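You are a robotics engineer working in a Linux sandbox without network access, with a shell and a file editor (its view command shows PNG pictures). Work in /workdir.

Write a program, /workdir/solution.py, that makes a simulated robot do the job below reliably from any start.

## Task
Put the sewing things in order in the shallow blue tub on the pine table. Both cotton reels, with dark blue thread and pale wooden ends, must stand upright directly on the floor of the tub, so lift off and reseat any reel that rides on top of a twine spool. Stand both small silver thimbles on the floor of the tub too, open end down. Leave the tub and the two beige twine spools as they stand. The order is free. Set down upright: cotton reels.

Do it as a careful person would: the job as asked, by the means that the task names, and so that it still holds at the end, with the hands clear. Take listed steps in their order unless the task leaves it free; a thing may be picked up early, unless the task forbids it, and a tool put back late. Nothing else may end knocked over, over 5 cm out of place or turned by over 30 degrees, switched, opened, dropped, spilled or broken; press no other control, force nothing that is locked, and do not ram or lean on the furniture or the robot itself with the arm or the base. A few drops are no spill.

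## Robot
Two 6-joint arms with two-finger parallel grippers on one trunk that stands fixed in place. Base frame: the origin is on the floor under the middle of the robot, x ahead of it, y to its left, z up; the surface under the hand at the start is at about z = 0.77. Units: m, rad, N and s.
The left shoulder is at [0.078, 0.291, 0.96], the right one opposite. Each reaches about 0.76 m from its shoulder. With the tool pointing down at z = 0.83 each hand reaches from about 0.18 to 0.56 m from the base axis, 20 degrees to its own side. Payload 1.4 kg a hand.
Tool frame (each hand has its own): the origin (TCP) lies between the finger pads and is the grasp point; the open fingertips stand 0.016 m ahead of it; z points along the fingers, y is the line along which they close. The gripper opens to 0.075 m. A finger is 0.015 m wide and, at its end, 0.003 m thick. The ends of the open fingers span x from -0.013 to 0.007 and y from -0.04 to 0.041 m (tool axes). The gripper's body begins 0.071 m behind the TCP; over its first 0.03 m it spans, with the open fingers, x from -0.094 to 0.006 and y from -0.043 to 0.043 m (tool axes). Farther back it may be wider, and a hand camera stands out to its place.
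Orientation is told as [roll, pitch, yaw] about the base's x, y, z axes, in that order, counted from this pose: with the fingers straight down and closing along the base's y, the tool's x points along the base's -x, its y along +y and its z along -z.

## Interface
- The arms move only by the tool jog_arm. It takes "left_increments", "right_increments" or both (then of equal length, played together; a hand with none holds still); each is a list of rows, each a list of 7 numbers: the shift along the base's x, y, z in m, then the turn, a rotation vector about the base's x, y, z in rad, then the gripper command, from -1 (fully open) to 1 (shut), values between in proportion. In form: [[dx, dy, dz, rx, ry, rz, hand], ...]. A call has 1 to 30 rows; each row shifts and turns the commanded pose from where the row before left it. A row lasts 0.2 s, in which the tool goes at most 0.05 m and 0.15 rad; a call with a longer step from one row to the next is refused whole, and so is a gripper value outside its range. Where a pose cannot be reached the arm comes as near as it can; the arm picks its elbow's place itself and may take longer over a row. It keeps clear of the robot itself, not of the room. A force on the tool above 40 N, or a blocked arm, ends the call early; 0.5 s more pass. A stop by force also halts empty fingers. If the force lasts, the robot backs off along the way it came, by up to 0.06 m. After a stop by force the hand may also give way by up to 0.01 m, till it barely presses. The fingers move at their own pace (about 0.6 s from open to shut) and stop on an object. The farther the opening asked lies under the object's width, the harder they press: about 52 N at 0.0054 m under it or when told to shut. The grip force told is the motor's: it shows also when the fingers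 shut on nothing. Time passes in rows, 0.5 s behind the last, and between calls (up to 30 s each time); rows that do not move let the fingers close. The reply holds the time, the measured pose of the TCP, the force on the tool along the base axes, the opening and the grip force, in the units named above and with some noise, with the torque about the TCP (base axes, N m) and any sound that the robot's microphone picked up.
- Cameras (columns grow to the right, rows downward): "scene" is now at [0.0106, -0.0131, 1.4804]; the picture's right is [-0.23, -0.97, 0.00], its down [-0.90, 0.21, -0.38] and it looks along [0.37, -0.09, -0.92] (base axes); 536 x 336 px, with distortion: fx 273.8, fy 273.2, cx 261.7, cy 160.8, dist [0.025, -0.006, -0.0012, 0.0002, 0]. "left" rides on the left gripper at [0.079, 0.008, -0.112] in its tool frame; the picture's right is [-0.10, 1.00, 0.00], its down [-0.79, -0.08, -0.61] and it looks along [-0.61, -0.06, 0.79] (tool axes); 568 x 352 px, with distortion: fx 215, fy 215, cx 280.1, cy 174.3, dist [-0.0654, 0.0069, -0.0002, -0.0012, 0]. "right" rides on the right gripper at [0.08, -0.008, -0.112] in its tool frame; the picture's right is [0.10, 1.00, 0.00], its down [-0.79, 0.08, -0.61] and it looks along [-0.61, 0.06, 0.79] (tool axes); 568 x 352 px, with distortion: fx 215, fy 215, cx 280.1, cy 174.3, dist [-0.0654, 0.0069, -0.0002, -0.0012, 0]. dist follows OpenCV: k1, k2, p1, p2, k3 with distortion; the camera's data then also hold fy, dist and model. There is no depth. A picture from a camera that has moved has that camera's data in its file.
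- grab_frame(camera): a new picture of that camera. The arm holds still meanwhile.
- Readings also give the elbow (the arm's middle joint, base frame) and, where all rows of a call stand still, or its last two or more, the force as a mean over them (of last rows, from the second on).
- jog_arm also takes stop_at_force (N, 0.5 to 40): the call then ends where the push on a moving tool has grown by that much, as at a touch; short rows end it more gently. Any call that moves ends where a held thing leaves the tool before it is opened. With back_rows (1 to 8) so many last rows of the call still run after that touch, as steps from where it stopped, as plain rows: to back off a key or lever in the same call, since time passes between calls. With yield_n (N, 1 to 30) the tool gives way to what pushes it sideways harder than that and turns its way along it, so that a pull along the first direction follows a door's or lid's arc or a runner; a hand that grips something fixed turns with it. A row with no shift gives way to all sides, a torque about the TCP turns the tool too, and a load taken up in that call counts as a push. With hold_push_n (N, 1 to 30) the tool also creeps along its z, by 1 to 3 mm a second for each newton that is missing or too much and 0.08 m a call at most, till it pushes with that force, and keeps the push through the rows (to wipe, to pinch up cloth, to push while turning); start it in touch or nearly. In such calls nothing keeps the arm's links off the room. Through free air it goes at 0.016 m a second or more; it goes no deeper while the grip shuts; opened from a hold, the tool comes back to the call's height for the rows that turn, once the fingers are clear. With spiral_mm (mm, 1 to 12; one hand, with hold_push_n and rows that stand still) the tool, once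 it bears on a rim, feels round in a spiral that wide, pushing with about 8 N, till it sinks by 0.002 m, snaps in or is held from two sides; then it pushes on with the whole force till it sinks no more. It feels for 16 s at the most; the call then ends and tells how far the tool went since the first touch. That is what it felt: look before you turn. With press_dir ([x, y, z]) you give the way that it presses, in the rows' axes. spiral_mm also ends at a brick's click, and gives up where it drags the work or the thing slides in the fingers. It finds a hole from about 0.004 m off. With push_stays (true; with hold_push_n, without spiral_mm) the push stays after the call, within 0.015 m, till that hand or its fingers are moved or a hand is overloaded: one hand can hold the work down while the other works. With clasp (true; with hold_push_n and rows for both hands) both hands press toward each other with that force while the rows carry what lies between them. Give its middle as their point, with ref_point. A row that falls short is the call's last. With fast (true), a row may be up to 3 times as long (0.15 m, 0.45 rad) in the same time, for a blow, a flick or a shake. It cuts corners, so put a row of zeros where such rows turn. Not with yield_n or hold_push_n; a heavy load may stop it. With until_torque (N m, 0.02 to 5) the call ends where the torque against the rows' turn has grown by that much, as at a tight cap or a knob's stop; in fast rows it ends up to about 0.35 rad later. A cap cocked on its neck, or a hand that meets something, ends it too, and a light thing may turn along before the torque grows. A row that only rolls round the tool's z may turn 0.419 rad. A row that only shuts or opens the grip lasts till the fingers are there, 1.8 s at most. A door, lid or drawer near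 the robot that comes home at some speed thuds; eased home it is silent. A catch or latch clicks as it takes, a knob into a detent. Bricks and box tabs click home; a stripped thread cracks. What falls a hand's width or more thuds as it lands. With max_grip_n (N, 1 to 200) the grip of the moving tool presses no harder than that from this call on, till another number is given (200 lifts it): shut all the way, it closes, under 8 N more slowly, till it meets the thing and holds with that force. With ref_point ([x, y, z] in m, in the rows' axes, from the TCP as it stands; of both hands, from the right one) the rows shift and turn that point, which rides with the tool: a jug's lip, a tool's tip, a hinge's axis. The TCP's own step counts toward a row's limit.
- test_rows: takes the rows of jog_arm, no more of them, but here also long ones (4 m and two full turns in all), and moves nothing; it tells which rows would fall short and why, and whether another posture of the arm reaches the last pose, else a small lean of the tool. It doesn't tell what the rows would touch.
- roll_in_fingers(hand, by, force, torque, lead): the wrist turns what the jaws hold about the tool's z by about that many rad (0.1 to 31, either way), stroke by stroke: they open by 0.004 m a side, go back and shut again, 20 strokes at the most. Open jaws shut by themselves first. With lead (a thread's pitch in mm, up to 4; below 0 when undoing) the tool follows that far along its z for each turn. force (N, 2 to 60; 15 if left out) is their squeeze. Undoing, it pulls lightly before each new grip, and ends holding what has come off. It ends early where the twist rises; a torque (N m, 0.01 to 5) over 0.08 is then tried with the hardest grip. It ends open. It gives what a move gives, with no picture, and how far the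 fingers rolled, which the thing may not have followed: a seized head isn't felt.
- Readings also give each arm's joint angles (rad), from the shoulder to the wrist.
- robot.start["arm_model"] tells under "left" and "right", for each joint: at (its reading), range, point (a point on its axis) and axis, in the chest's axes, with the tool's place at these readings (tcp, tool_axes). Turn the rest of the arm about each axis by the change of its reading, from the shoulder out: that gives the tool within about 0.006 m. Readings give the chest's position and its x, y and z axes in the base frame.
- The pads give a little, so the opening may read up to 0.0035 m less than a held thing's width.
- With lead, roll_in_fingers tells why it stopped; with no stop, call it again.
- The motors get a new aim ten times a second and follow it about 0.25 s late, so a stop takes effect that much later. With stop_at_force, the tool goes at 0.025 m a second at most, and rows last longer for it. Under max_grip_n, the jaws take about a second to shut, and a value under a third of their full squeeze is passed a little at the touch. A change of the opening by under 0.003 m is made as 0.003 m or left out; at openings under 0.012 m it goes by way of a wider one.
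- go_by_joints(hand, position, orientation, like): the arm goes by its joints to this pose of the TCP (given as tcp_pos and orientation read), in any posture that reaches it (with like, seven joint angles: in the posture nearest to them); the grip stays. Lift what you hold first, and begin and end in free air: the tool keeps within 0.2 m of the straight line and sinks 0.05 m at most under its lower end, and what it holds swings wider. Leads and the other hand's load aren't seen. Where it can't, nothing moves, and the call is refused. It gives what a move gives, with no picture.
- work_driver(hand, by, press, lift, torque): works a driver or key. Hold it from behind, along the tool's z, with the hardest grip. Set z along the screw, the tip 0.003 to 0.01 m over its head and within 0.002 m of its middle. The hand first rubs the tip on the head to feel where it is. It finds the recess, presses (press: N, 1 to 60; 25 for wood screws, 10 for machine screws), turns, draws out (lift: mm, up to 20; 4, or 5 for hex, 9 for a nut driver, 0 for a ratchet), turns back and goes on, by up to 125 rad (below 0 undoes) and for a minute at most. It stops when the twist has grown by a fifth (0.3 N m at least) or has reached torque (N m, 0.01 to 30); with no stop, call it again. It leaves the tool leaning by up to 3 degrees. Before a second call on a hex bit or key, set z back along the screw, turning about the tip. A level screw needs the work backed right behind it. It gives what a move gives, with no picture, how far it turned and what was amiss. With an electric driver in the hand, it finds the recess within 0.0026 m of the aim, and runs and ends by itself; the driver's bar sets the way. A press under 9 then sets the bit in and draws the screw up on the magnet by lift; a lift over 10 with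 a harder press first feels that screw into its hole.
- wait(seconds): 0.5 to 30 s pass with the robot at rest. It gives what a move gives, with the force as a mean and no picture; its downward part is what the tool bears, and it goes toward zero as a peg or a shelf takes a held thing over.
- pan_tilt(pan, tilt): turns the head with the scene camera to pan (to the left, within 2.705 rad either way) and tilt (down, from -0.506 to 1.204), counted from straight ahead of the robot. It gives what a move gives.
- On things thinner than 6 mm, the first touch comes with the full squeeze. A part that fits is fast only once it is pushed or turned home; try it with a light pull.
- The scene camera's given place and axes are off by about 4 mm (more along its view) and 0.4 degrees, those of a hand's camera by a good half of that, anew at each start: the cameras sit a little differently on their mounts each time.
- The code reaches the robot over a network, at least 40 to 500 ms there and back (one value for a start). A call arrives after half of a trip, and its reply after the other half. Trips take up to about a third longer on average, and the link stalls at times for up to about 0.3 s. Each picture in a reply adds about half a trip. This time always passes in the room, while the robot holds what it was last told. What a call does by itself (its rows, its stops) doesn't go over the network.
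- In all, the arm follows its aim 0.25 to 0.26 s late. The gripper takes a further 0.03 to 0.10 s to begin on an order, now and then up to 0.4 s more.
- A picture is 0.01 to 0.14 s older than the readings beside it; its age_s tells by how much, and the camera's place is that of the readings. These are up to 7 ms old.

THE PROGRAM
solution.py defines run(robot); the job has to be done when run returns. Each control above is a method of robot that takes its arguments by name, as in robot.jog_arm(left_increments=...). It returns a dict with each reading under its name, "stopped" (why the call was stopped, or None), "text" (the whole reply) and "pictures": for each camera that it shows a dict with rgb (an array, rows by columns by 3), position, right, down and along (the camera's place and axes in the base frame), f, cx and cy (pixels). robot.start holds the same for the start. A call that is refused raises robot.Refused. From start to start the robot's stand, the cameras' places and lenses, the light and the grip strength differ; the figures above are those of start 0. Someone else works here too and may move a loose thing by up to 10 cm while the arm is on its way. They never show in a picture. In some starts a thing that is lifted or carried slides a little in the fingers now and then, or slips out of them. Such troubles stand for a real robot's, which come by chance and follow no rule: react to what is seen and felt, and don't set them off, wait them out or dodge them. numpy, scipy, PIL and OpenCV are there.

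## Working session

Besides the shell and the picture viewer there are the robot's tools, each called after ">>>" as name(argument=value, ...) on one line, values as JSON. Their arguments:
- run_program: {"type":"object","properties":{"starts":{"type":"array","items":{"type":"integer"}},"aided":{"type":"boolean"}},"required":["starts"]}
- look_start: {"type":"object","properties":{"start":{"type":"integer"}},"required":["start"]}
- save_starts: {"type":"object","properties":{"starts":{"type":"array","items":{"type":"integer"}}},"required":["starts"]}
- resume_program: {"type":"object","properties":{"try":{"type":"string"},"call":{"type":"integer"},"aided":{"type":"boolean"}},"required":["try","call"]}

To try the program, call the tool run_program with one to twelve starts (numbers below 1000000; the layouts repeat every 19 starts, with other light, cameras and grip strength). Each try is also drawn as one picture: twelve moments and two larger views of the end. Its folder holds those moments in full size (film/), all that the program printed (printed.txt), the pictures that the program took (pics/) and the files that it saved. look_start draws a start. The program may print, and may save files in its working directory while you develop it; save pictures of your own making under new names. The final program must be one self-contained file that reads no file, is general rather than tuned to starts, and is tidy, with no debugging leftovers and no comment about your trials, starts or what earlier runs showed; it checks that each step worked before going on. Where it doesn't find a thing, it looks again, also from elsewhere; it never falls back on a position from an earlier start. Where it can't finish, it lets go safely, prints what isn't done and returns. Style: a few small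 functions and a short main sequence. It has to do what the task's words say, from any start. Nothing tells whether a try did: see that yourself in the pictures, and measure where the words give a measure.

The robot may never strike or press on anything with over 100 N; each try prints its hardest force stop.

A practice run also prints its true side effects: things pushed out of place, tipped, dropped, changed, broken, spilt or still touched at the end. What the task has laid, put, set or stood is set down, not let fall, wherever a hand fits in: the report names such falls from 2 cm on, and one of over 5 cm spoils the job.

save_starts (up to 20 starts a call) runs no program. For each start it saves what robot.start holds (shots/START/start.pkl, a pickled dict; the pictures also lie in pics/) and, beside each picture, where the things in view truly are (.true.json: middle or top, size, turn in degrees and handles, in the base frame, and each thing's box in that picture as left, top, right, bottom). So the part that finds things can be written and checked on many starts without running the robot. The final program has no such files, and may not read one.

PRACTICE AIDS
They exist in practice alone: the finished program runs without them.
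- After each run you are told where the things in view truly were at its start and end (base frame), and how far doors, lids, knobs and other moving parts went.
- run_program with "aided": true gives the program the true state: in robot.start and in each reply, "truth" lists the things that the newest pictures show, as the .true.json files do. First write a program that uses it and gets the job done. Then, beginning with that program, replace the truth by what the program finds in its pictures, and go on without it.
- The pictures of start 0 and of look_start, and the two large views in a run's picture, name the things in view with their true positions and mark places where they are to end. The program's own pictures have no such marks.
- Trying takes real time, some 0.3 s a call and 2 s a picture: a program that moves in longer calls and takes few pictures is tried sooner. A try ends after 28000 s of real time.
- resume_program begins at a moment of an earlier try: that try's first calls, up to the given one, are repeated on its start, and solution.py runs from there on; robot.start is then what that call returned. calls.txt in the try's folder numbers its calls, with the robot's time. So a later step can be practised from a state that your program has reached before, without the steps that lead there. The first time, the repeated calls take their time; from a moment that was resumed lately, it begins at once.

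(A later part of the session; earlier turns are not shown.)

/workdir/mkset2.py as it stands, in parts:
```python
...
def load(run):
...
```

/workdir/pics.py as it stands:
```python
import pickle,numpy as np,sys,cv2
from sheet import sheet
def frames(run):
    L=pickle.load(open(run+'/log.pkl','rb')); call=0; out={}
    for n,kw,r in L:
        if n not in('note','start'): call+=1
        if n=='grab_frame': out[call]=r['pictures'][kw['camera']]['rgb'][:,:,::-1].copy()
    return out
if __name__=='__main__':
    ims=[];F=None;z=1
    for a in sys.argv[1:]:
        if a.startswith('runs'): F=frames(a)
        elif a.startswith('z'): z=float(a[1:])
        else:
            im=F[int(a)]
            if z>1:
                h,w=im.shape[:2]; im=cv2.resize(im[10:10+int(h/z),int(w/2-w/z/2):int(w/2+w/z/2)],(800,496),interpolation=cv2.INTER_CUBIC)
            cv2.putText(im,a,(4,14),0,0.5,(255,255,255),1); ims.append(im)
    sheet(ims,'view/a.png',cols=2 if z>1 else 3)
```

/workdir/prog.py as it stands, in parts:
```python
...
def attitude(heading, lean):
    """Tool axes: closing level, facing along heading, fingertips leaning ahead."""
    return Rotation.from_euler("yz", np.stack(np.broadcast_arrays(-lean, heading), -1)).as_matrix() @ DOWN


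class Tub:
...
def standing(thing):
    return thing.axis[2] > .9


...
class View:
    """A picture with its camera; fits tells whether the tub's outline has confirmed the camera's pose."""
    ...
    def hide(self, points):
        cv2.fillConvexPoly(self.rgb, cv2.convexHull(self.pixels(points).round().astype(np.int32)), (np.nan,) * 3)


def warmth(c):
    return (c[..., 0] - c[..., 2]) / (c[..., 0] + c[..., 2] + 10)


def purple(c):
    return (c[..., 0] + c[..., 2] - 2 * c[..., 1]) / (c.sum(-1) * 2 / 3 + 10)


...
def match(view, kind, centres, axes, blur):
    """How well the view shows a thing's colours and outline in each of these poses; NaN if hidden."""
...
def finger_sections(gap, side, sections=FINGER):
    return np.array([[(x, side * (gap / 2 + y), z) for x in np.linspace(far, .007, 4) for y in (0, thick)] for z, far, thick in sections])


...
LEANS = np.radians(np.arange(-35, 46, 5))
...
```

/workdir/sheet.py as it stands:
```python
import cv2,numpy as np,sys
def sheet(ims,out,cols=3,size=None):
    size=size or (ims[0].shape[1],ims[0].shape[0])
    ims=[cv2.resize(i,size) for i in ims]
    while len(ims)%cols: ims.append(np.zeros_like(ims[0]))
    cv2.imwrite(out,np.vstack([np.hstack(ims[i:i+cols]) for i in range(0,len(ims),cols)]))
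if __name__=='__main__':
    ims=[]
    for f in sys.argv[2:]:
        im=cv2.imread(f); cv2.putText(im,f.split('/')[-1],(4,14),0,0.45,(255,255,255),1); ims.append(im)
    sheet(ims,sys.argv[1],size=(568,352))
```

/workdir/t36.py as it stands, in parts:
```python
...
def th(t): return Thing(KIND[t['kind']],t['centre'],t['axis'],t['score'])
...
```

>>> run_program(starts=[100,101,102,104,119,120], aided=true)

```text
start 100: the program ran to its end; ended at 567 s after 313 calls; force stops 0; side effects: thimble tipped; thimble was dropped, not set down; thimble was let fall 6 cm into its place; picture: runs/019_start100/film.png
truly, at the start (base frame, m): cotton reel middle [0.368, -0.062, 0.826], turned 90.0 degrees; tablet tub top [0.4, -0.01, 0.774], turned 90.0 degrees; cotton reel middle [0.32, -0.17, 0.786], turned 90.0 degrees; thimble middle [0.34, 0.15, 0.781], turned 90.0 degrees; thimble middle [0.44, 0.15, 0.781], turned 90.0 degrees; twine spool middle [0.368, -0.062, 0.792], turned 90.0 degrees; tablet tub middle [0.4, -0.01, 0.785], turned 90.0 degrees; twine spool middle [0.432, -0.062, 0.792], turned 90.0 degrees
truly, at the end (base frame, m): cotton reel middle [0.428, -0.015, 0.79], turned -6.0 degrees; tablet tub top [0.402, -0.013, 0.774], turned 89.0 degrees; cotton reel middle [0.371, -0.015, 0.79], turned 74.0 degrees; thimble middle [0.376, 0.036, 0.785], turned 91.0 degrees; thimble middle [0.441, 0.055, 0.782], turned -98.0 degrees; twine spool middle [0.369, -0.064, 0.792], turned 89.0 degrees; twine spool middle [0.433, -0.065, 0.792], turned 89.0 degrees; tablet tub middle [0.402, -0.013, 0.785], turned 89.0 degrees
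practice drop cotton reel 0.31
Trying again: the cotton reel slipped out
practice drop thimble 0.77
Trying again: the thimble slipped out
Not done: 1 thimble(s) not seen upright on the tub's floor

start 101: the program ran to its end; ended at 938 s after 441 calls; force stops 0; side effects: cotton reel tipped; picture: runs/019_start101/film.png
truly, at the start (base frame, m): cotton reel middle [0.468, -0.062, 0.826], turned 90.0 degrees; tablet tub top [0.5, -0.01, 0.774], turned 90.0 degrees; cotton reel middle [0.42, -0.17, 0.786], turned 90.0 degrees; thimble middle [0.44, 0.15, 0.781], turned 90.0 degrees; thimble middle [0.54, 0.15, 0.781], turned 90.0 degrees; twine spool middle [0.468, -0.062, 0.792], turned 90.0 degrees; tablet tub middle [0.5, -0.01, 0.785], turned 90.0 degrees; twine spool middle [0.532, -0.062, 0.792], turned 90.0 degrees
truly, at the end (base frame, m): cotton reel middle [0.47, -0.011, 0.79], turned 79.0 degrees; tablet tub top [0.5, -0.01, 0.774], turned 90.0 degrees; cotton reel middle [0.53, -0.011, 0.79], turned 145.0 degrees; thimble middle [0.473, 0.04, 0.785], turned 139.0 degrees; thimble middle [0.534, 0.039, 0.785], turned 100.0 degrees; twine spool middle [0.468, -0.062, 0.792], turned 89.0 degrees; twine spool middle [0.532, -0.062, 0.792], turned 90.0 degrees
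practice drop cotton reel 0.18
Trying again: the cotton reel slipped out
Trying again: the cotton reel is no longer where it was
practice drop cotton reel 0.95
Trying again: the cotton reel slipped out
Done.

start 102: the program ran to its end; ended at 993 s after 546 calls; force stops 0; side effects: thimble tipped; picture: runs/019_start102/film.png
truly, at the start (base frame, m): cotton reel middle [0.418, -0.062, 0.826], turned 90.0 degrees; tablet tub top [0.45, -0.01, 0.774], turned 90.0 degrees; cotton reel middle [0.37, -0.17, 0.786], turned 90.0 degrees; thimble middle [0.39, 0.15, 0.781], turned 90.0 degrees; thimble middle [0.49, 0.15, 0.781], turned 90.0 degrees; tablet tub middle [0.45, -0.01, 0.785], turned 90.0 degrees; twine spool middle [0.418, -0.062, 0.792], turned 90.0 degrees; twine spool middle [0.482, -0.062, 0.792], turned 90.0 degrees
truly, at the end (base frame, m): cotton reel middle [0.42, -0.011, 0.79], turned 59.0 degrees; tablet tub top [0.45, -0.01, 0.774], turned 90.0 degrees; cotton reel middle [0.48, -0.008, 0.79], turned -4.0 degrees; thimble middle [0.425, 0.039, 0.785], turned 101.0 degrees; thimble middle [0.354, 0.154, 0.778], turned -81.0 degrees; twine spool middle [0.418, -0.062, 0.792], turned 90.0 degrees; twine spool middle [0.482, -0.062, 0.792], turned 90.0 degrees; tablet tub middle [0.45, -0.01, 0.785], turned 90.0 degrees
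practice drop cotton reel 0.15
Trying again: the cotton reel slipped out
practice drop thimble 0.03
Trying again: the thimble slipped out
Trying again: the fingers missed the thimble
Choosing another spot: something is in the way of the left hand
Trying again: the thimble slipped out
Trying again: the fingers missed the thimble
Trying again: the fingers missed the thimble
Trying again: the fingers missed the thimble
Trying again: the thimble is no longer where it was
Not done: 1 thimble(s) not seen upright on the tub's floor

start 104: the program ran to its end; ended at 898 s after 466 calls; force stops 0; side effects: cotton reel was dropped, not set down; cotton reel was let fall 5 cm into its place; picture: runs/019_start104/film.png
truly, at the start (base frame, m): cotton reel middle [0.368, -0.062, 0.826], turned 90.0 degrees; tablet tub top [0.4, -0.01, 0.774], turned 90.0 degrees; cotton reel middle [0.32, -0.17, 0.786], turned 90.0 degrees; thimble middle [0.34, 0.15, 0.781], turned 90.0 degrees; thimble middle [0.44, 0.15, 0.781], turned 90.0 degrees; twine spool middle [0.368, -0.062, 0.792], turned 90.0 degrees; twine spool middle [0.432, -0.062, 0.792], turned 90.0 degrees; tablet tub middle [0.4, -0.01, 0.785], turned 90.0 degrees
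truly, at the end (base frame, m): cotton reel middle [0.371, 0.003, 0.79], turned 90.0 degrees; tablet tub top [0.399, -0.009, 0.774], turned 90.0 degrees; cotton reel middle [0.427, -0.01, 0.79], turned 92.0 degrees; thimble middle [0.429, 0.04, 0.785], turned 111.0 degrees; thimble middle [0.409, 0.018, 0.785], turned 108.0 degrees; twine spool middle [0.368, -0.062, 0.792], turned 90.0 degrees; twine spool middle [0.432, -0.061, 0.792], turned 90.0 degrees; tablet tub middle [0.399, -0.009, 0.785], turned 90.0 degrees
Trying again: the cotton reel is no longer where it was
practice drop cotton reel 0.97
Trying again: the cotton reel slipped out
practice drop thimble 0.49
Trying again: the thimble slipped out
Trying again: the thimble is no longer where it was
Trying again: the thimble is no longer where it was
Choosing another spot: something is in the way of the left hand
Done.

start 119: the program ran to its end; ended at 634 s after 346 calls; force stops 0; side effects: none; picture: runs/019_start119/film.png
truly, at the start (base frame, m): cotton reel middle [0.368, -0.062, 0.826], turned 90.0 degrees; tablet tub top [0.4, -0.01, 0.774], turned 90.0 degrees; cotton reel middle [0.32, -0.17, 0.786], turned 90.0 degrees; thimble middle [0.34, 0.15, 0.781], turned 90.0 degrees; thimble middle [0.44, 0.15, 0.781], turned 90.0 degrees; twine spool middle [0.368, -0.062, 0.792], turned 90.0 degrees; twine spool middle [0.432, -0.062, 0.792], turned 90.0 degrees; tablet tub middle [0.4, -0.01, 0.785], turned 90.0 degrees
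truly, at the end (base frame, m): cotton reel middle [0.426, -0.008, 0.79], turned 76.0 degrees; tablet tub top [0.398, -0.008, 0.774], turned 90.0 degrees; cotton reel middle [0.37, -0.005, 0.79], turned 70.0 degrees; thimble middle [0.377, 0.029, 0.785], turned 117.0 degrees; thimble middle [0.426, 0.043, 0.785], turned 101.0 degrees; twine spool middle [0.367, -0.06, 0.792], turned 90.0 degrees; twine spool middle [0.431, -0.06, 0.792], turned 90.0 degrees; tablet tub middle [0.398, -0.008, 0.785], turned 90.0 degrees
practice drop cotton reel 0.8
Trying again: the cotton reel slipped out
Trying again: the cotton reel is no longer where it was
practice drop thimble 0.23
Trying again: the thimble slipped out
Trying again: the fingers missed the thimble
Done.

start 120: the program ran to its end; ended at 908 s after 452 calls; force stops 0; side effects: cotton reel was let fall 4 cm into its place; picture: runs/019_start120/film.png
truly, at the start (base frame, m): cotton reel middle [0.468, -0.062, 0.826], turned 90.0 degrees; tablet tub top [0.5, -0.01, 0.774], turned 90.0 degrees; cotton reel middle [0.42, -0.17, 0.786], turned 90.0 degrees; thimble middle [0.44, 0.15, 0.781], turned 90.0 degrees; thimble middle [0.54, 0.15, 0.781], turned 90.0 degrees; twine spool middle [0.468, -0.062, 0.792], turned 90.0 degrees; twine spool middle [0.532, -0.062, 0.792], turned 90.0 degrees; tablet tub middle [0.5, -0.01, 0.785], turned 90.0 degrees
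truly, at the end (base frame, m): cotton reel middle [0.472, -0.01, 0.79], turned 70.0 degrees; tablet tub top [0.5, -0.01, 0.774], turned 90.0 degrees; cotton reel middle [0.496, -0.071, 0.79], turned 95.0 degrees; thimble middle [0.473, 0.041, 0.785], turned 130.0 degrees; thimble middle [0.53, 0.04, 0.785], turned 111.0 degrees; twine spool middle [0.468, -0.062, 0.792], turned 90.0 degrees; twine spool middle [0.532, -0.062, 0.792], turned 90.0 degrees
practice drop cotton reel 0.63
Trying again: the cotton reel slipped out
Trying again: the thimble is no longer where it was
Not done: 1 cotton reel(s) not seen upright on the tub's floor
```

```bash
cd /workdir && python3 story.py runs/019_start102 | grep -v "spots\|ROUND\|find.*+++ [rt]... up\|  hold fit" | cut -c1-230 | awk '$1>150' | head -90
```

```text
155    TRUTH [('cotton r', '(484,-12,825)', 2)]
157    TRUTH [('cotton r', '(476,-11,812)', 0)]
164    TRUTH [('cotton r', '(480,-8,790)', 0)]
186 grip 0.8s thim up 0.28 (-1,1,0) ('left', 'h-15 l14', np.float64(0.0565))
189   refine fit thim up 0.30 (-1,-1,0)
191   refine NOFIT thim up 0.30 (-1,0,0)
194   refine NOFIT thim up 0.30 (-1,-1,0)
195   held (-1,0,12) [-0.254 -0.    -0.967]
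195 goal ('(478,40,774)', 'h5 l14', np.float64(0.0762))
202    TRUTH [('thimble', '(625,123,778)', 98)]
222 find 0.5s ++ thim lie175 0.22 (-3,4,0)
228 grip 1.2s thim up 0.31 (-2,1,0) ('left', 'h-5 l14', np.float64(0.0606))
231   refine fit thim up 0.33 (-3,0,0)
233   refine NOFIT thim up 0.31 (-4,0,0)
236   refine NOFIT thim up 0.33 (-4,-1,0)
237   held (-3,0,10) [-0.252 -0.    -0.968]
237 goal ('(422,40,774)', 'h5 l14', np.float64(0.0754))
241    TRUTH [('thimble', '(428,42,824)', 0)]
243    TRUTH [('thimble', '(424,39,806)', 0)]
250    TRUTH [('thimble', '(425,39,785)', 0)]
266 find 0.4s ++ thim lie175 0.22 (-3,4,0) | thim lie-25 0.11 (6,-10,0)
266 grip 0.1s thim lie175 0.22 (-3,4,0) ('left', 'h-4 l45', np.float64(0.0012))
269   refine NOFIT thim lie175 0.32 (-1,-1,0)
271   refine NOFIT thim lie177 0.35 (-3,-2,0)
274   refine NOFIT thim lie175 0.36 (-9,-2,0)
282    TRUTH [('thimble', '(628,123,778)', 98)]
298 find 0.4s ++ thim lie178 0.20 (-2,-1,0)
298 grip 0.1s thim lie178 0.20 (-2,-1,0) ('left', 'h-1 l45', np.float64(0.0005))
301   refine NOFIT thim lie178 0.33 (-2,-2,0)
303   refine NOFIT thim lie178 0.35 (-2,-1,0)
306   refine NOFIT thim lie176 0.34 (-6,-1,0)
309   held (-2,0,12) [ 0.789  0.    -0.615]
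309 goal ('(356,194,770)', 'h45 l-34', np.float64(0.03))
314    TRUTH [('thimble', '(353,196,809)', 19)]
316    TRUTH [('thimble', '(357,195,790)', 18)]
318 goal ('(316,234,770)', 'h35 l-35', np.float64(0.0349))
319   jog l 557.1 (356,193,835) [0.058 0.665 0.896] elb 1.571 gap 0.0 stopped in row 3 (left hand): the held thing left the tool; the commanded pose is now the measured one
323    TRUTH [('thimble', '(338,191,778)', 98)]
339 find 0.6s +++ thim lie-141 0.22 (-1,1,0)
339 grip 2.7s thim lie-141 0.22 (-1,1,0) ('left', 'h38 l44', np.float64(0.0177))
342   refine fit thim lie-139 0.35 (-10,-5,0)
344   refine NOFIT thim lie-141 0.37 FALSE(326,184,778)
347   refine NOFIT thim lie-144 0.30 FALSE(318,179,778)
370 grip 1.2s thim up 0.17 (-1,5,3) ('left', 'h-45 l19', np.float64(0.0623))
373   refine fit thim up 0.16 (-5,8,3)
375   refine NOFIT thim up 0.14 (-5,9,3)
378   refine NOFIT thim up 0.14 FALSE(326,201,781)
385    TRUTH [('thimble', '(375,125,778)', 98)]
401 find 0.6s +++ thim lie177 0.25 (0,0,0)
401 grip 3.1s thim lie177 0.25 (0,0,0) ('left', 'h-2 l45', np.float64(0.0176))
404   refine fit thim lie177 0.37 (-4,4,0)
406   refine NOFIT thim lie177 0.38 (-5,5,0)
409   refine NOFIT thim lie175 0.36 FALSE(365,132,778)
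416    TRUTH [('thimble', '(382,122,778)', 98)]
432 find 0.6s +++ thim lie-174 0.24 (0,1,0)
432 grip 3.0s thim lie-174 0.24 (0,1,0) ('left', 'h5 l45', np.float64(0.0157))
435    TRUTH [('thimble', '(284,109,778)', 98)]
435   refine fit thim lie111 0.00 FALSE(370,110,778)
448 find 2.6s ++++ spoo up 0.37 (0,0,0) | reel up 0.36 (1,1,0) | spoo up 0.29 (1,-1,0) | reel up 0.26 (1,-1,0) | thim up 0.26 (0,0,0)
488 find 1.1s +++ 
494 find 0.9s +++ 
501 find 0.8s +++ 
507 find 1.3s +++ thim lie173 0.20 (-1,1,0)
507 grip 5.6s thim lie173 0.20 (-1,1,0) ('left', 'h-6 l0', np.float64(-0.0252))
510   refine fit thim lie177 0.21 (-1,0,0)
512   refine NOFIT thim lie165 0.17 (-1,2,0)
515   refine NOFIT thim lie175 0.30 (-1,0,0)
516   held (-1,0,9) [ 0.992 -0.     0.125]
516 goal ('(356,154,770)', 'h4 l-5', np.float64(-0.0077))
520    TRUTH [('thimble', '(356,150,816)', 93)]
522    TRUTH [('thimble', '(354,152,799)', 93)]
529    TRUTH [('thimble', '(354,154,778)', 98)]
545 find 0.9s +++ thim lie-173 0.26 (0,0,0)
```

```bash
cd /workdir && python3 story.py runs/019_start120 | grep "TRUTH\|grip\|goal\|find.*++++\|find.*+++ .*|" | cut -c1-230 | head -50; echo; python3 story.py runs/019_start104 | grep "TRUTH\|grip\|goal\|find.*++++\|refine.*FALSE\|refine.* 0.[01]" | cut -c1-230 | head -70
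```

```text
13 find 3.0s ++++ spoo up 0.32 (2,0,0) | reel up 0.28 (1,-1,0)
32 grip 1.0s reel up 0.28 (1,-1,0) ('right', 'h15 l14', np.float64(0.0569))
42 goal ('(472,-10,774)', 'h-5 l14', np.float64(0.0767))
47    TRUTH [('cotton r', '(473,-12,829)', 2)]
49    TRUTH [('cotton r', '(472,-10,813)', 2)]
56    TRUTH [('cotton r', '(472,-10,790)', 0)]
65 find 3.0s ++++ spoo up 0.33 (1,0,0) | reel up 0.32 (2,0,0) | spoo up 0.28 (2,0,0)
84 grip 1.2s reel up 0.27 (0,-2,0) ('right', 'h14 l30', np.float64(0.055))
94 goal ('(528,-10,774)', 'h5 l30', np.float64(0.0736))
101    TRUTH [('cotton r', '(496,-71,790)', 0)]
114 find 2.9s ++++ reel up 0.31 (2,0,0) | spoo up 0.29 (1,0,0) | spoo up 0.25 (1,0,0)
127 grip 0.5s thim up 0.27 (-2,1,0) ('left', 'h5 l14', np.float64(0.0549))
130    TRUTH [('thimble', '(482,209,781)', 0)]
143 find 3.0s ++++ reel up 0.30 (1,0,0) | spoo up 0.29 (1,0,0) | spoo up 0.25 (2,0,0)
156 grip 0.9s thim up 0.27 (-2,1,0) ('left', 'h-35 l14', np.float64(0.0581))
165 goal ('(472,40,774)', 'h5 l14', np.float64(0.0757))
169    TRUTH [('thimble', '(478,41,823)', 0)]
171    TRUTH [('thimble', '(473,40,806)', 0)]
178    TRUTH [('thimble', '(473,41,785)', 0)]
187 find 2.6s ++++ reel up 0.31 (2,-1,0) | spoo up 0.28 (1,0,0) | spoo up 0.26 (2,0,0) | thim up 0.23 (0,0,0)
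194 grip 0.6s thim up 0.27 (-1,0,0) ('left', 'h-15 l24', np.float64(0.0557))
203 goal ('(528,40,774)', 'h5 l25', np.float64(0.0747))
207    TRUTH [('thimble', '(535,44,824)', 1)]
209    TRUTH [('thimble', '(533,43,807)', 0)]
216    TRUTH [('thimble', '(530,40,785)', 0)]
225 find 2.9s ++++ reel up 0.31 (1,0,0) | spoo up 0.29 (1,0,0) | thim up 0.28 (0,1,0) | spoo up 0.25 (1,0,0) | thim up 0.23 (0,0,0)
237 find 3.0s ++++ reel up 0.31 (2,-1,0) | spoo up 0.29 (1,0,0) | thim up 0.28 (0,1,0) | spoo up 0.25 (2,0,0) | thim up 0.23 (0,0,0)
249 find 2.8s ++++ reel up 0.30 (1,0,0) | spoo up 0.29 (1,1,0) | thim up 0.28 (0,1,0) | spoo up 0.26 (1,0,0) | thim up 0.23 (0,0,0)
293 find 1.1s +++ spoo up 0.26 (0,1,0) | reel up 0.13 (3,4,0)
300 find 1.1s +++ reel up 0.36 (1,-1,0) | thim up 0.23 (-1,0,0)
332 find 1.1s +++ spoo up 0.27 (0,1,0) | thim up 0.26 (-1,1,0)
356 find 2.7s ++++ reel up 0.31 (2,-1,0) | spoo up 0.29 (1,0,0) | thim up 0.28 (0,1,0) | spoo up 0.25 (2,0,0) | thim up 0.24 (0,0,0)
400 find 1.1s +++ spoo up 0.24 (1,1,0) | reel up 0.14 (3,4,0)
407 find 1.0s +++ reel up 0.36 (1,-1,0) | thim up 0.24 (-1,0,0)
439 find 1.1s +++ spoo up 0.26 (1,0,0) | thim up 0.26 (-1,1,0)

13 find 2.9s ++++ spoo up 0.30 (0,0,0) | reel up 0.26 (0,0,0)
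30 grip 1.5s reel up 0.26 (0,0,0) ('right', 'h25 l5', np.float64(0.0597))
40 goal ('(372,2,774)', 'h25 l5', np.float64(0.0757))
44    TRUTH [('cotton r', '(375,3,828)', 1)]
46    TRUTH [('cotton r', '(372,3,810)', 1)]
53    TRUTH [('cotton r', '(372,3,790)', 0)]
62 find 3.2s ++++ spoo up 0.31 (0,0,0) | reel up 0.30 (0,-1,0) | spoo up 0.29 (1,0,0)
79 grip 1.3s reel up 0.28 (0,0,0) ('right', 'h15 l14', np.float64(0.0595))
83   refine fit reel up 0.18 (0,-1,0)
85   refine NOFIT reel up 0.10 (2,1,0)
98 find 3.4s ++++ spoo up 0.30 (0,0,0) | spoo up 0.29 (0,0,0) | reel up 0.28 (1,0,0)
115 grip 1.3s reel up 0.22 (1,0,0) ('right', 'h25 l14', np.float64(0.0595))
119   refine fit reel up 0.17 (1,-1,0)
125 goal ('(428,-10,774)', 'h5 l14', np.float64(0.0729))
132    TRUTH [('cotton r', '(435,-10,790)', 0)]
145 find 3.2s ++++ reel up 0.32 (1,0,0) | spoo up 0.30 (0,0,0) | reel up 0.30 (0,0,0) | spoo up 0.29 (0,0,0)
158 grip 1.0s reel up 0.32 (1,0,0) ('right', 'h5 l20', np.float64(0.0555))
168 goal ('(428,-10,774)', 'h5 l20', np.float64(0.0777))
172    TRUTH [('cotton r', '(430,-11,833)', 1)]
174    TRUTH [('cotton r', '(431,-8,820)', 1)]
181    TRUTH [('cotton r', '(427,-10,790)', 0)]
190 find 2.7s ++++ reel up 0.34 (1,0,0) | spoo up 0.31 (1,0,0) | spoo up 0.31 (0,0,0) | reel up 0.29 (0,-1,0)
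203 grip 1.1s thim up 0.28 (0,1,0) ('left', 'h-5 l14', np.float64(0.0591))
212 goal ('(428,40,774)', 'h5 l14', np.float64(0.0758))
219    TRUTH [('thimble', '(569,86,778)', 98)]
232 find 2.8s ++++ reel up 0.33 (1,0,0) | reel up 0.31 (1,0,0) | spoo up 0.30 (0,0,0) | spoo up 0.30 (0,0,0)
245 grip 1.3s thim up 0.26 (0,2,0) ('left', 'h-14 l19', np.float64(0.0613))
254 goal ('(428,40,774)', 'h5 l20', np.float64(0.0754))
258    TRUTH [('thimble', '(430,39,823)', 1)]
260    TRUTH [('thimble', '(429,40,804)', 0)]
267    TRUTH [('thimble', '(430,40,785)', 0)]
276 find 2.7s ++++ reel up 0.32 (1,0,0) | reel up 0.32 (1,0,0) | spoo up 0.31 (0,0,0) | spoo up 0.30 (1,0,0) | thim up 0.24 (0,0,0)
283 grip 0.5s thim lie179 0.20 (0,-2,0) ('left', 'h0 l29', np.float64(-0.0121))
286   refine NOFIT thim lie-178 0.13 (-4,0,0)
292 goal ('(372,40,774)', 'h-5 l25', np.float64(0.0153))
297    TRUTH [('thimble', '(375,41,819)', 94)]
299    TRUTH [('thimble', '(375,41,800)', 94)]
306    TRUTH [('thimble', '(377,39,782)', 98)]
315 find 3.1s ++++ reel up 0.33 (1,0,0) | reel up 0.30 (1,0,0) | spoo up 0.30 (0,0,0) | spoo up 0.30 (0,0,0) | thim up 0.23 (0,0,0) | thim lie-178 0.11 (2,-3,0)
315 grip 3.4s thim lie-178 0.11 (2,-3,0) ('left', 'h1 l24', np.float64(-0.0107))
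321   refine NOFIT thim lie141 0.04 (4,2,0)
334 find 3.3s ++++ reel up 0.33 (1,0,0) | reel up 0.31 (0,-1,0) | spoo up 0.31 (0,0,0) | spoo up 0.30 (0,1,0) | thim up 0.24 (1,0,0) | thim lie170 0.12 (2,0,0)
334 grip 4.8s thim lie170 0.12 (2,0,0) ('left', 'h-9 l14', np.float64(-0.0057))
338   refine fit thim lie172 0.17 (2,0,0)
340   refine NOFIT thim lie169 0.15 (3,1,0)
343   refine NOFIT thim lie167 0.13 (1,-5,0)
345 goal ('(400,40,774)', 'h5 l10', np.float64(0.0213))
349    TRUTH [('thimble', '(396,36,819)', 94)]
351    TRUTH [('thimble', '(398,40,802)', 93)]
358    TRUTH [('thimble', '(397,38,782)', 98)]
367 find 3.2s ++++ reel up 0.34 (1,0,0) | reel up 0.31 (0,-1,0) | spoo up 0.30 (0,0,0) | spoo up 0.30 (0,0,0) | thim up 0.22 (1,0,0) | thim lie-174 0.17 (2,-2,0)
367 grip 3.5s thim lie-174 0.17 (2,-2,0) ('left', 'h5 l5', np.float64(-0.0052))
371   refine fit thim lie179 0.04 (-3,5,0)
384 find 2.9s ++++ reel up 0.33 (1,0,0) | reel up 0.31 (0,-1,0) | spoo up 0.30 (0,0,0) | spoo up 0.30 (0,0,0) | thim up 0.22 (1,0,0) | thim lie172 0.15 (2,2,0)
384 grip 2.1s thim lie172 0.15 (2,2,0) ('left', 'h-7 l14', np.float64(-0.0327))
388   refine fit thim lie-157 0.13 (-4,4,0)
390   refine NOFIT thim lie-166 0.12 (-6,4,0)
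393   refine NOFIT thim lie179 0.14 (-1,7,0)
395 goal ('(359,157,770)', 'h5 l10', np.float64(-0.0083))
399    TRUTH [('thimble', '(363,154,814)', 93)]
401    TRUTH [('thimble', '(362,158,796)', 92)]
408    TRUTH [('thimble', '(363,159,778)', 98)]
417 find 2.7s ++++ reel up 0.32 (1,0,0) | spoo up 0.30 (0,0,0) | reel up 0.30 (0,-1,0) | spoo up 0.30 (1,0,0) | thim up 0.26 (0,0,0)
424 grip 2.6s thim lie180 0.24 (1,1,0) ('left', 'h0 l45', np.float64(0.0257))
434 goal ('(319,157,770)', 'h35 l-35', np.float64(0.0362))
438    TRUTH [('thimble', '(312,155,820)', 18)]
440    TRUTH [('thimble', '(319,158,804)', 19)]
443 goal ('(400,15,774)', 'h45 l-29', np.float64(0.0475))
447    TRUTH [('thimble', '(398,16,834)', 24)]
449    TRUTH [('thimble', '(397,15,815)', 24)]
```

```bash
cd /workdir && python3 story.py runs/019_start104 283 293 j | cut -c1-200; python3 story.py runs/019_start104 115 126 | cut -c1-200;  python3 pics.py z1.6 runs/019_start104 83 85 119 121
```

```text
283   look False (1,2,-1) [ 2.  -1.1  0.5] true tcp (528,80,882)
283 find 0.5s ++ thim lie179 0.20 (0,-2,0)
283 grip 0.5s thim lie179 0.20 (0,-2,0) ('left', 'h0 l29', np.float64(-0.0121))
284   jog l 538.1 (556,84,878) [-0.039 -0.503  0.   ] elb 1.079 gap 0.055 
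285   jog l 540.0 (559,83,837) [-0.045 -0.515  0.005] elb 1.189 gap 0.037 
286   look False (1,2,-1) [ 2.  -1.1  0.5] true tcp (559,82,836)
286   refine NOFIT thim lie-178 0.13 (-4,0,0)
287   jog l 542.2 (558,86,814) [-0.037 -0.504 -0.002] elb 1.225 gap 0.037 
288   look False (1,2,-1) [ 2.  -1.1  0.5] true tcp (558,86,813)
288   refine NOFIT thim lie175 0.23 (-3,1,0)
289   jog l 544.0 (560,88,805) [-0.035 -0.505  0.   ] elb 1.225 gap 0.037 
290   jog l 545.5 (561,87,794) [-0.037 -0.508  0.002] elb 1.237 gap 0.037 
291   look False (1,2,-1) [ 2.  -1.1  0.5] true tcp (561,86,793)
291   refine NOFIT thim lie175 0.30 (-1,0,0)
292   jog l 548.6 (559,88,789) [-0.04  -0.504  0.002] elb 1.251 gap 0.0154 
292   held (-2,0,13) [ 0.92   0.    -0.392]
292 goal ('(372,40,774)', 'h-5 l25', np.float64(0.0153))
293   jog l 550.9 (552,89,838) [-0.03  -0.485 -0.007] elb 1.187 gap 0.0154 
115 find 0.6s +++ thim up 0.24 (0,1,0)
115 grip 1.3s reel up 0.22 (1,0,0) ('right', 'h25 l14', np.float64(0.0595))
119   refine fit reel up 0.17 (1,-1,0)
121   refine NOFIT reel up 0.29 (0,-1,0)
124   refine NOFIT reel up 0.34 (-1,-2,0)
125   held (-1,0,10) [-0.258  0.    -0.966]
125 goal ('(428,-10,774)', 'h5 l14', np.float64(0.0729))
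```

View /workdir/view/a.png

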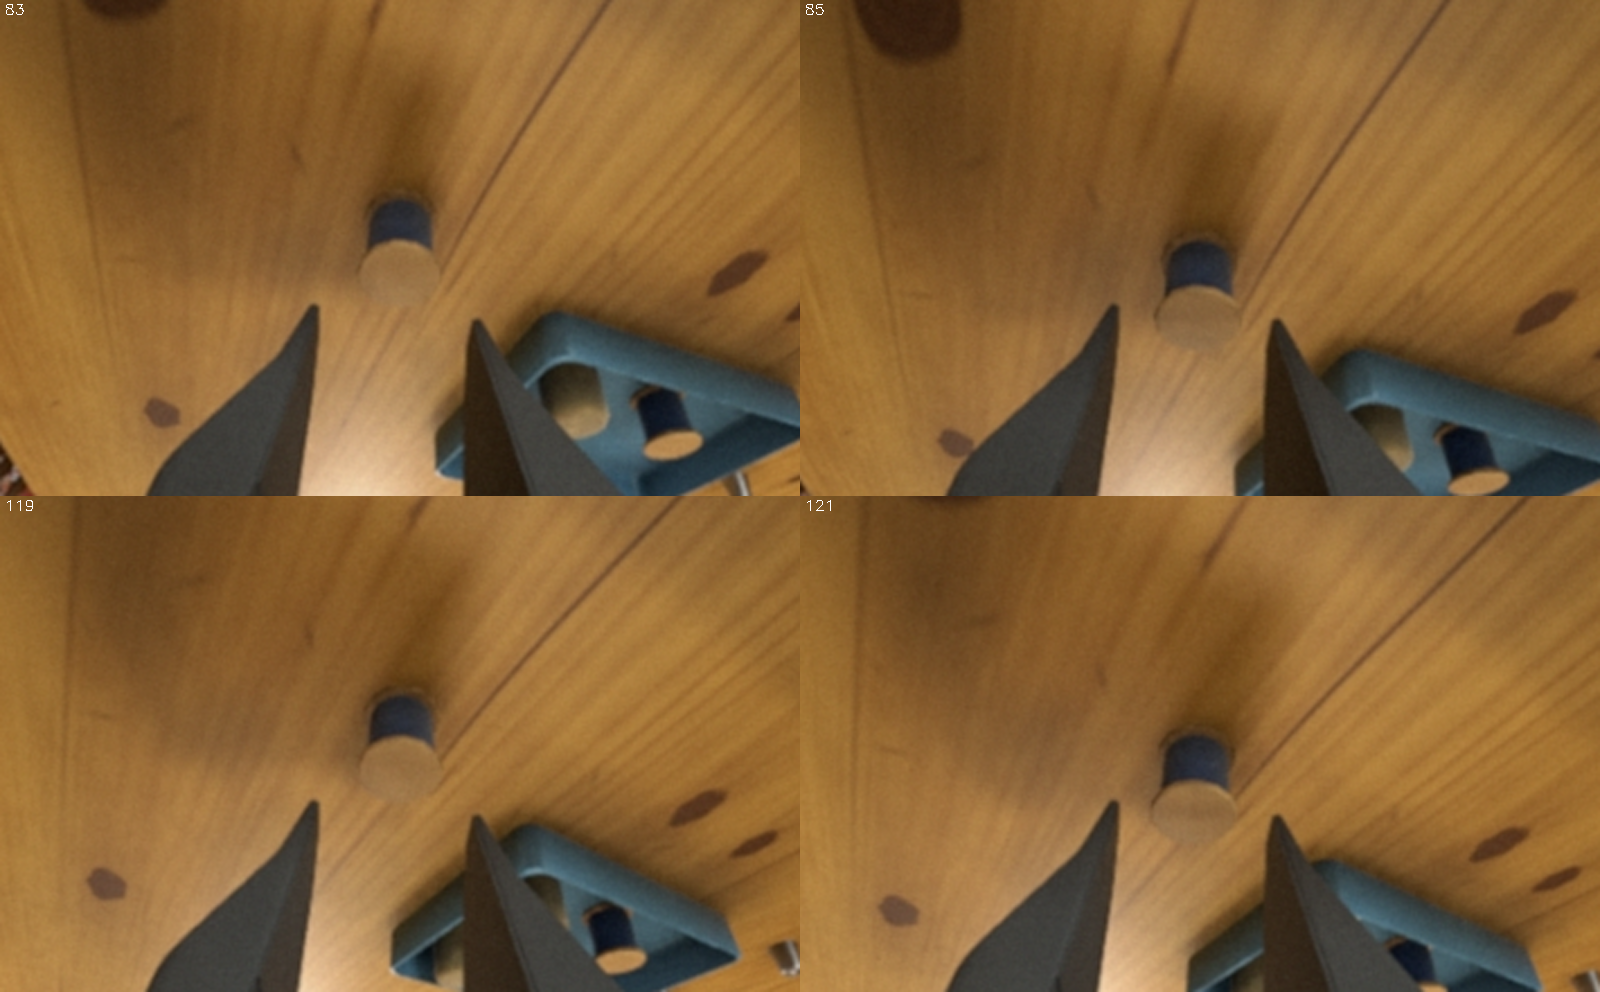

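```bash
cd /workdir && cat > t38.py <<'E'
"""colour terms and scores in logged pick views"""
from t36 import *
def picks(pats):
  for run in sorted(sum([glob.glob(a) for a in pats],[])):
    if not os.path.exists(run+'/log.pkl'): continue
    L=pickle.load(open(run+'/log.pkl','rb')); call=0; T=[]; off=np.zeros(3); top=None
    for n,kw,r in L:
        if n not in('note','start'): call+=1
        if n=='grab_frame': pic=r['pictures'][kw['camera']]
        if n in('grab_frame','start') and 'truth' in r:
            T=[t for t in r['truth'] if 'centre' in t]
            for t in r['truth']:
                if 'tub' in t['name'] and 'top' in t: top=np.array(t['top'])*[1,1,0]
        if n!='note': continue
        nm=kw['name'];A=kw['args']
        if nm=='locate_tub' and r and top is not None: off=r['mid']-top
        if nm=='look': arm,t=A[:2]; v=r
        if nm=='best_grip' and r: g=r; stage=0
        if nm=='refine':
            true=min((x for x in T if x['name']==r['kind']),key=lambda x:np.linalg.norm(np.array(x['centre'])+off-r['centre']),default=None)
            if true and np.linalg.norm(np.array(true['centre'])+off-A[1]['centre'])<.02:
                yield dict(run=run[5:],call=call,stage=stage,pic=pic,arm=arm,eye=v['eye'],axes=v['axes'],tub=[*t['mid'][:2],np.arctan2(t['rot'][1,0],t['rot'][0,0])],start=A[1],seen=r,base=g['thing']['score'],true=np.array(true['centre'])+off,tilt=true.get('tilt',0))
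            stage+=1
def view_of(c):
    tub=Tub(c['tub']); v=View(c['pic'],tub); v.eye,v.axes=c['eye'],c['axes']; a=c['arm']
    for side in (1,-1):
        sec=a['pos']+finger_sections(a['gap'],side)@a['rot'].T
        for pair in zip(sec,sec[1:]): v.hide(np.vstack(pair))
    return v
if __name__=='__main__':
    C=list(picks(sys.argv[1:])); print(len(C)); pickle.dump(C,open('picks.pkl','wb'))
E
python3 t38.py 'runs/01[015689]_*'
cat > t39.py <<'E'
from t38 import *
C=pickle.load(open('picks.pkl','rb')); got={}
cf=P.colour_fit
def spy(kind,up,body,top,beside):
    side,end,around=body.mean(1),top.mean(1),np.median(beside,1)
    got['raw']=np.ravel([warmth(top).min(1),warmth(end)-warmth(side),purple(side),purple(side)-purple(around)]); got['side']=side[0]; got['fit']=np.ravel(cf(kind,up,body,top,beside)); return cf(kind,up,body,top,beside)
P.colour_fit=spy
for name in('cotton reel','thimble'):
    R=[]
    for c in C:
        t=th(c['seen'])
        if t.kind.name!=name or c['tilt']>20 or not standing(t): continue
        v=view_of(c); s=P.match(v,t.kind,t.centre[None],t.axis,0)[0]; R.append((s/c['base'],c['run'],c['call'],c['stage'],round(s,2),got['fit'],got['raw']*100,got['side'].round()))
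    R.sort(key=lambda r:r[0]); print(name,len(R),np.percentile([r[0] for r in R],[1,5,50]))
    for r in R[:8]: print(' %.2f'%r[0],*r[1:])
    if name=='cotton reel': print(np.percentile([r[6] for r in R],[0,1,5,50],axis=0))
E
python3 t39.py
```

```text
548
cotton reel 254 [0.64 0.88 1.22]
 0.38 019_start104 85 1 0.1 [1.   1.   1.   0.48] [29.69 37.8   4.07  3.91] [39. 40. 44.]
 0.62 016_start104 84 0 0.15 [1.  1.  1.  0.6] [32.33 35.53  3.52  4.41] [42. 40. 42.]
 0.64 019_start104 83 0 0.18 [1.   1.   1.   0.69] [33.29 35.26  3.18  4.75] [45. 44. 45.]
 0.65 010_start13 84 1 0.19 [1. 1. 1. 1.] [30.93 29.95  2.2   6.9 ] [86. 82. 81.]
 0.65 010_start13 82 0 0.19 [1. 1. 1. 1.] [32.05 27.18  1.82  6.69] [98. 90. 86.]
 0.68 015_start134 83 0 0.19 [1. 1. 1. 1.] [30.   24.93  3.94  6.91] [71. 64. 61.]
 0.68 015_start134 85 1 0.19 [1. 1. 1. 1.] [29.41 29.12  5.59  8.57] [64. 58. 60.]
 0.79 019_start104 119 0 0.17 [1.   1.   1.   0.65] [34.74 36.25  4.6   4.59] [43. 41. 43.]
[[16.09 18.31  0.21  3.91]
 [19.19 26.96  0.84  4.67]
 [22.82 29.83  2.02  6.17]
 [31.82 42.63  5.86 12.36]]
thimble 224 [0.83 0.95 1.11]
 0.68 010_start10 160 2 0.19 [1. 1. 1. 1.] [  3.18 -19.89  -2.12   2.65] [87. 67. 44.]
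 0.82 011_start22 174 1 0.28 [1. 1. 1. 1.] [  2.89 -39.73  -5.4   -0.41] [115.  80.  36.]
 0.83 011_start22 177 2 0.28 [1. 1. 1. 1.] [  2.86 -38.72  -5.33  -1.25] [94. 66. 30.]
 0.83 011_start22 290 2 0.28 [1. 1. 1. 1.] [ -0.14 -26.24  -5.72   3.03] [94. 74. 45.]
 0.84 019_start101 417 2 0.24 [1. 1. 1. 1.] [  9.48 -41.15  -5.03   0.1 ] [105.  70.  27.]
 0.88 011_start22 172 0 0.3 [1. 1. 1. 1.] [  4.68 -41.08  -5.78   0.15] [119.  82.  36.]
 0.91 016_start105 167 0 0.26 [1. 1. 1. 1.] [  3.55 -36.72  -8.8    0.27] [91. 67. 32.]
 0.91 015_start18 134 1 0.24 [1. 1. 1. 1.] [ 10.66 -43.76  -2.18  -1.64] [68. 42. 13.]
```

```bash
cd /workdir && python3 - <<'E'
from t36 import *
from t29 import arms,att
L=pickle.load(open('runs/019_start104/log.pkl','rb')); call=0
for n,kw,r in L:
    if n not in('note','start'): call+=1
    if n=='note' and kw['name']=='best_goal' and call==292:
        A=kw['args']; load=th(A[1]); print(load)
        rise=(attitude(0,LEANS)@load.axis)[:,2]; print(rise, np.degrees(LEANS))
E
sed -n '/^def best_goal/,/^def approaches/p' prog.py; cat ev2.py
```

```text
Thing(kind=Kind(name='thimble', radius=0.0085, half=0.011, taper=0.12, edges=array([[ 0.006, -0.002,  0.009,  0.94 , -0.342,  0.342],
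       [ 0.005, -0.005,  0.009,  0.669, -0.743,  0.743],
       [ 0.002, -0.007,  0.009,  0.242, -0.97 ,  0.97 ],
       [-0.002, -0.007,  0.009, -0.242, -0.97 ,  0.97 ],
       [-0.005, -0.005,  0.009, -0.669, -0.743,  0.743],
       [-0.006, -0.002,  0.009, -0.94 , -0.342,  0.342],
       [ 0.008,  0.003, -0.011,  0.94 ,  0.342, -0.342],
       [ 0.006,  0.007, -0.011,  0.669,  0.743, -0.743],
       [ 0.002,  0.009, -0.011,  0.242,  0.97 , -0.97 ],
       [-0.002,  0.009, -0.011, -0.242,  0.97 , -0.97 ],
       [-0.006,  0.007, -0.011, -0.669,  0.743, -0.743],
       [-0.008,  0.003, -0.011, -0.94 ,  0.342, -0.342],
       [ 0.009,  0.   , -0.01 ,  1.   ,  0.   ,  0.   ],
       [ 0.009,  0.   , -0.006,  1.   ,  0.   ,  0.   ],
       [ 0.008,  0.   , -0.003,  1.   ,  0.   ,  0.   ],
       [ 0.008,  0.   ,  0.001,  1.   ,  0.   ,  0.   ],
       [ 0.007,  0.   ,  0.004,  1.   ,  0.   ,  0.   ],
       [ 0.007,  0.   ,  0.008,  1.   ,  0.   ,  0.   ],
       [-0.009,  0.   , -0.01 , -1.   ,  0.   ,  0.   ],
       [-0.009,  0.   , -0.006, -1.   ,  0.   ,  0.   ],
       [-0.008,  0.   , -0.003, -1.   ,  0.   ,  0.   ],
       [-0.008,  0.   ,  0.001, -1.   ,  0.   ,  0.   ],
       [-0.007,  0.   ,  0.004, -1.   ,  0.   ,  0.   ],
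       [-0.007,  0.   ,  0.008, -1.   ,  0.   ,  0.   ]]), body=array([[ 0.006,  0.005, -0.008],
       [ 0.003,  0.007, -0.008],
       [ 0.   ,  0.008, -0.008],
       [-0.003,  0.007, -0.008],
       [-0.006,  0.005, -0.008],
       [ 0.006,  0.005, -0.003],
       [ 0.003,  0.007, -0.003],
       [ 0.   ,  0.008, -0.003],
       [-0.003,  0.007, -0.003],
       [-0.006,  0.005, -0.003],
       [ 0.006,  0.005,  0.002],
       [ 0.003,  0.007,  0.002],
       [ 0.   ,  0.008,  0.002],
       [-0.003,  0.007,  0.002],
       [-0.006,  0.005,  0.002]]), top=array([[ 0.004,  0.   ,  0.01 ],
       [ 0.002,  0.003,  0.01 ],
       [-0.002,  0.003,  0.01 ],
       [-0.004,  0.   ,  0.01 ],
       [-0.002, -0.003,  0.01 ],
       [ 0.002, -0.003,  0.01 ],
       [ 0.   ,  0.   ,  0.011]])), centre=array([-0.002, -0.   ,  0.013]), axis=array([ 0.92 ,  0.   , -0.392]), score=0.29625645279884333)
[ 0.849  0.8    0.744  0.683  0.617  0.546  0.471  0.392  0.311  0.227  0.141  0.054 -0.033 -0.12  -0.206 -0.291 -0.373] [-35. -30. -25. -20. -15. -10.  -5.   0.   5.  10.  15.  20.  25.  30.  35.  40.  45.]
def best_goal(arm, load, origin, tub, others, into_tub=True):
    """Where and how to set a held thing down: upright in the tub, else upright or lying on the table."""
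    slots = grid(np.linspace(-.042, .042, 7), np.linspace(-.0625, .0625, 11), [FLOOR])
    untidy = np.linalg.norm(slots[:, None] - grid([-.028, .028], [-.05, 0, .05], [FLOOR]), axis=-1).min(1)
    table = grid(np.arange(.28, .45, .04), np.arange(-.28, .29, .04), [TABLE])
    table = table[tub.outside(table) > (.05 if into_tub else .12)]
    spots = np.vstack([tub.place(slots), table])
    worth = np.r_[.03 - .15 * untidy - (not into_tub), -.03 * abs(np.linalg.norm((table - arm.shoulder)[:, :2], axis=1) - .3)]
    worth -= .025 * np.linalg.norm(spots - origin, axis=1) + .03 * abs(load.axis[1])
    rise = (attitude(0, LEANS) @ load.axis)[:, 2]
    tilt = np.arccos(np.clip(rise if load.kind.taper else abs(rise), -1, 1))
    poise = np.where(tilt < .45, .05 - .03 * tilt, np.where(abs(tilt - np.pi / 2) < .45, -.03 * abs(tilt - np.pi / 2), -1))
    points = np.vstack([hand_points(width(load) + .012), outline(load)])
    best = Goal(-.5, None, None)
    for k in np.argsort(-poise):
        bonus = poise[k] + worth - (tilt[k] > .45) * (spots[:, 2] == FLOOR)
        i, j = grid(np.flatnonzero(bonus > best.merit), np.arange(len(arm.headings))).T
        rot = attitude(arm.headings, LEANS[k])[j]
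        pos = release_point(load, spots[i], rot)
        ok = usable(arm, pos, rot)
        if ok.any():
            i, j, pos, rot = i[ok], j[ok], pos[ok], rot[ok]
            room = clearance(pos[:, None] + points @ rot.transpose(0, 2, 1), tub, others)
            merit = bonus[i] + np.minimum(room - .012, 0) - (room < .002)
            if tilt[k] < .45:
                merit -= .002 * abs(arm.headings[j] - .6 * arm.bearing(pos))
            else:   # A lying thing is easiest to raise with its top toward the robot and room for the hand behind it.
                back = -(rot @ load.axis)[:, 0]
                merit -= .02 * (1 - (back if load.kind.taper else abs(back))) + .02 * (spots[i, 0] < .35)
            if merit.max() > best.merit:
                best = Goal(merit.max(), spots[i[merit.argmax()]], rot[merit.argmax()])
    return best


def approaches(arm, thing):
"""batch evaluation of find: true scores by class, best false detections"""
import pickle,numpy as np,sys,glob,importlib,warnings,collections,os
os.environ['OMP_NUM_THREADS']=os.environ['OPENBLAS_NUM_THREADS']='1'
from multiprocessing import Pool
import cv2; cv2.setNumThreads(1)
import prog as P, ev
warnings.simplefilter('ignore')
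np.set_printoptions(suppress=True,precision=2,linewidth=220)
def one(run):
    G=[g for g in ev.groups(run) if len(g[3])>1]; last=max(g[0] for g in G); res=[]
    keep={1,last} if '009_' not in run and 'rec' not in sys.argv else set(range(99))
    for r,tub,p,ds,truth in G:
        big=np.linalg.norm((p-tub.mid)[:2])<.01
        if r not in keep or (big and len(ds)<3): continue
        ds=[d for d in ds if d['pos'][2]>.865][:4 if big else 3] if '009_' not in run else (ds[:1]+ds[2:4]+ds[5:6] if big else ds[:3])
        if len(ds)<2: continue
        reach=.11 if big else .05
        C=P.distinct(P.candidates([ev.view(d) for d in ds],tub,p,reach+.02)); C=[k for k in C if abs(k.centre-p)[:2].max()<reach]; used=set()
        for t in truth:
            c=np.array(t['centre'])
            if abs(c-p)[:2].max()>reach+.01: continue
            good=[k for k in C if k.kind.name==t['name'] and ev.pose(k)==ev.tpose(t) and np.linalg.norm(k.centre-c)<.009]
            used|={id(k) for k in good}
            if abs(c-p)[:2].max()>reach-.015 or (not big and tub.outside(c)<0) or (t['name']=='twine spool' and any(np.linalg.norm(np.array(x['centre'])-c-[0,0,.034])<.01 for x in truth)): continue
            res.append(('true',t['name'].split()[-1]+'-'+ev.tpose(t)+('-T' if tub.outside(c)<0 else ''),good[0].score if good else 0,run[5:],r,big))
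        res+=[('false',k.kind.name.split()[-1]+'-'+ev.pose(k)+('-T' if tub.outside(k.centre)<0 else ''),k.score,run[5:],r,big,((k.centre-tub.mid)*1000).round(),[d['call'] for d in ds]) for k in C if id(k) not in used and (big or tub.outside(k.centre)>0)]
    return res
if __name__=='__main__':
    runs=sorted(sum([glob.glob(a) for a in sys.argv[1:]],[]))
    with Pool(2) as p: R=sum(p.map(one,runs,1),[])
    pickle.dump(R,open('ev2.pkl','wb'))
    G=collections.defaultdict(list)
    for r in R:
        if r[0]=='true': G[r[1]].append(r)
    for k in sorted(G):
        g=sorted(G[k],key=lambda r:r[2]); print('%-16s n%3d'%(k,len(g)),np.percentile([r[2] for r in g],[0,10,50,100]),[(r[3],r[4]) for r in g[:2]])
    for r in sorted([r for r in R if r[0]=='false'],key=lambda r:-r[2])[:10]: print('F',r[1],'%.3f'%r[2],*r[3:])
```

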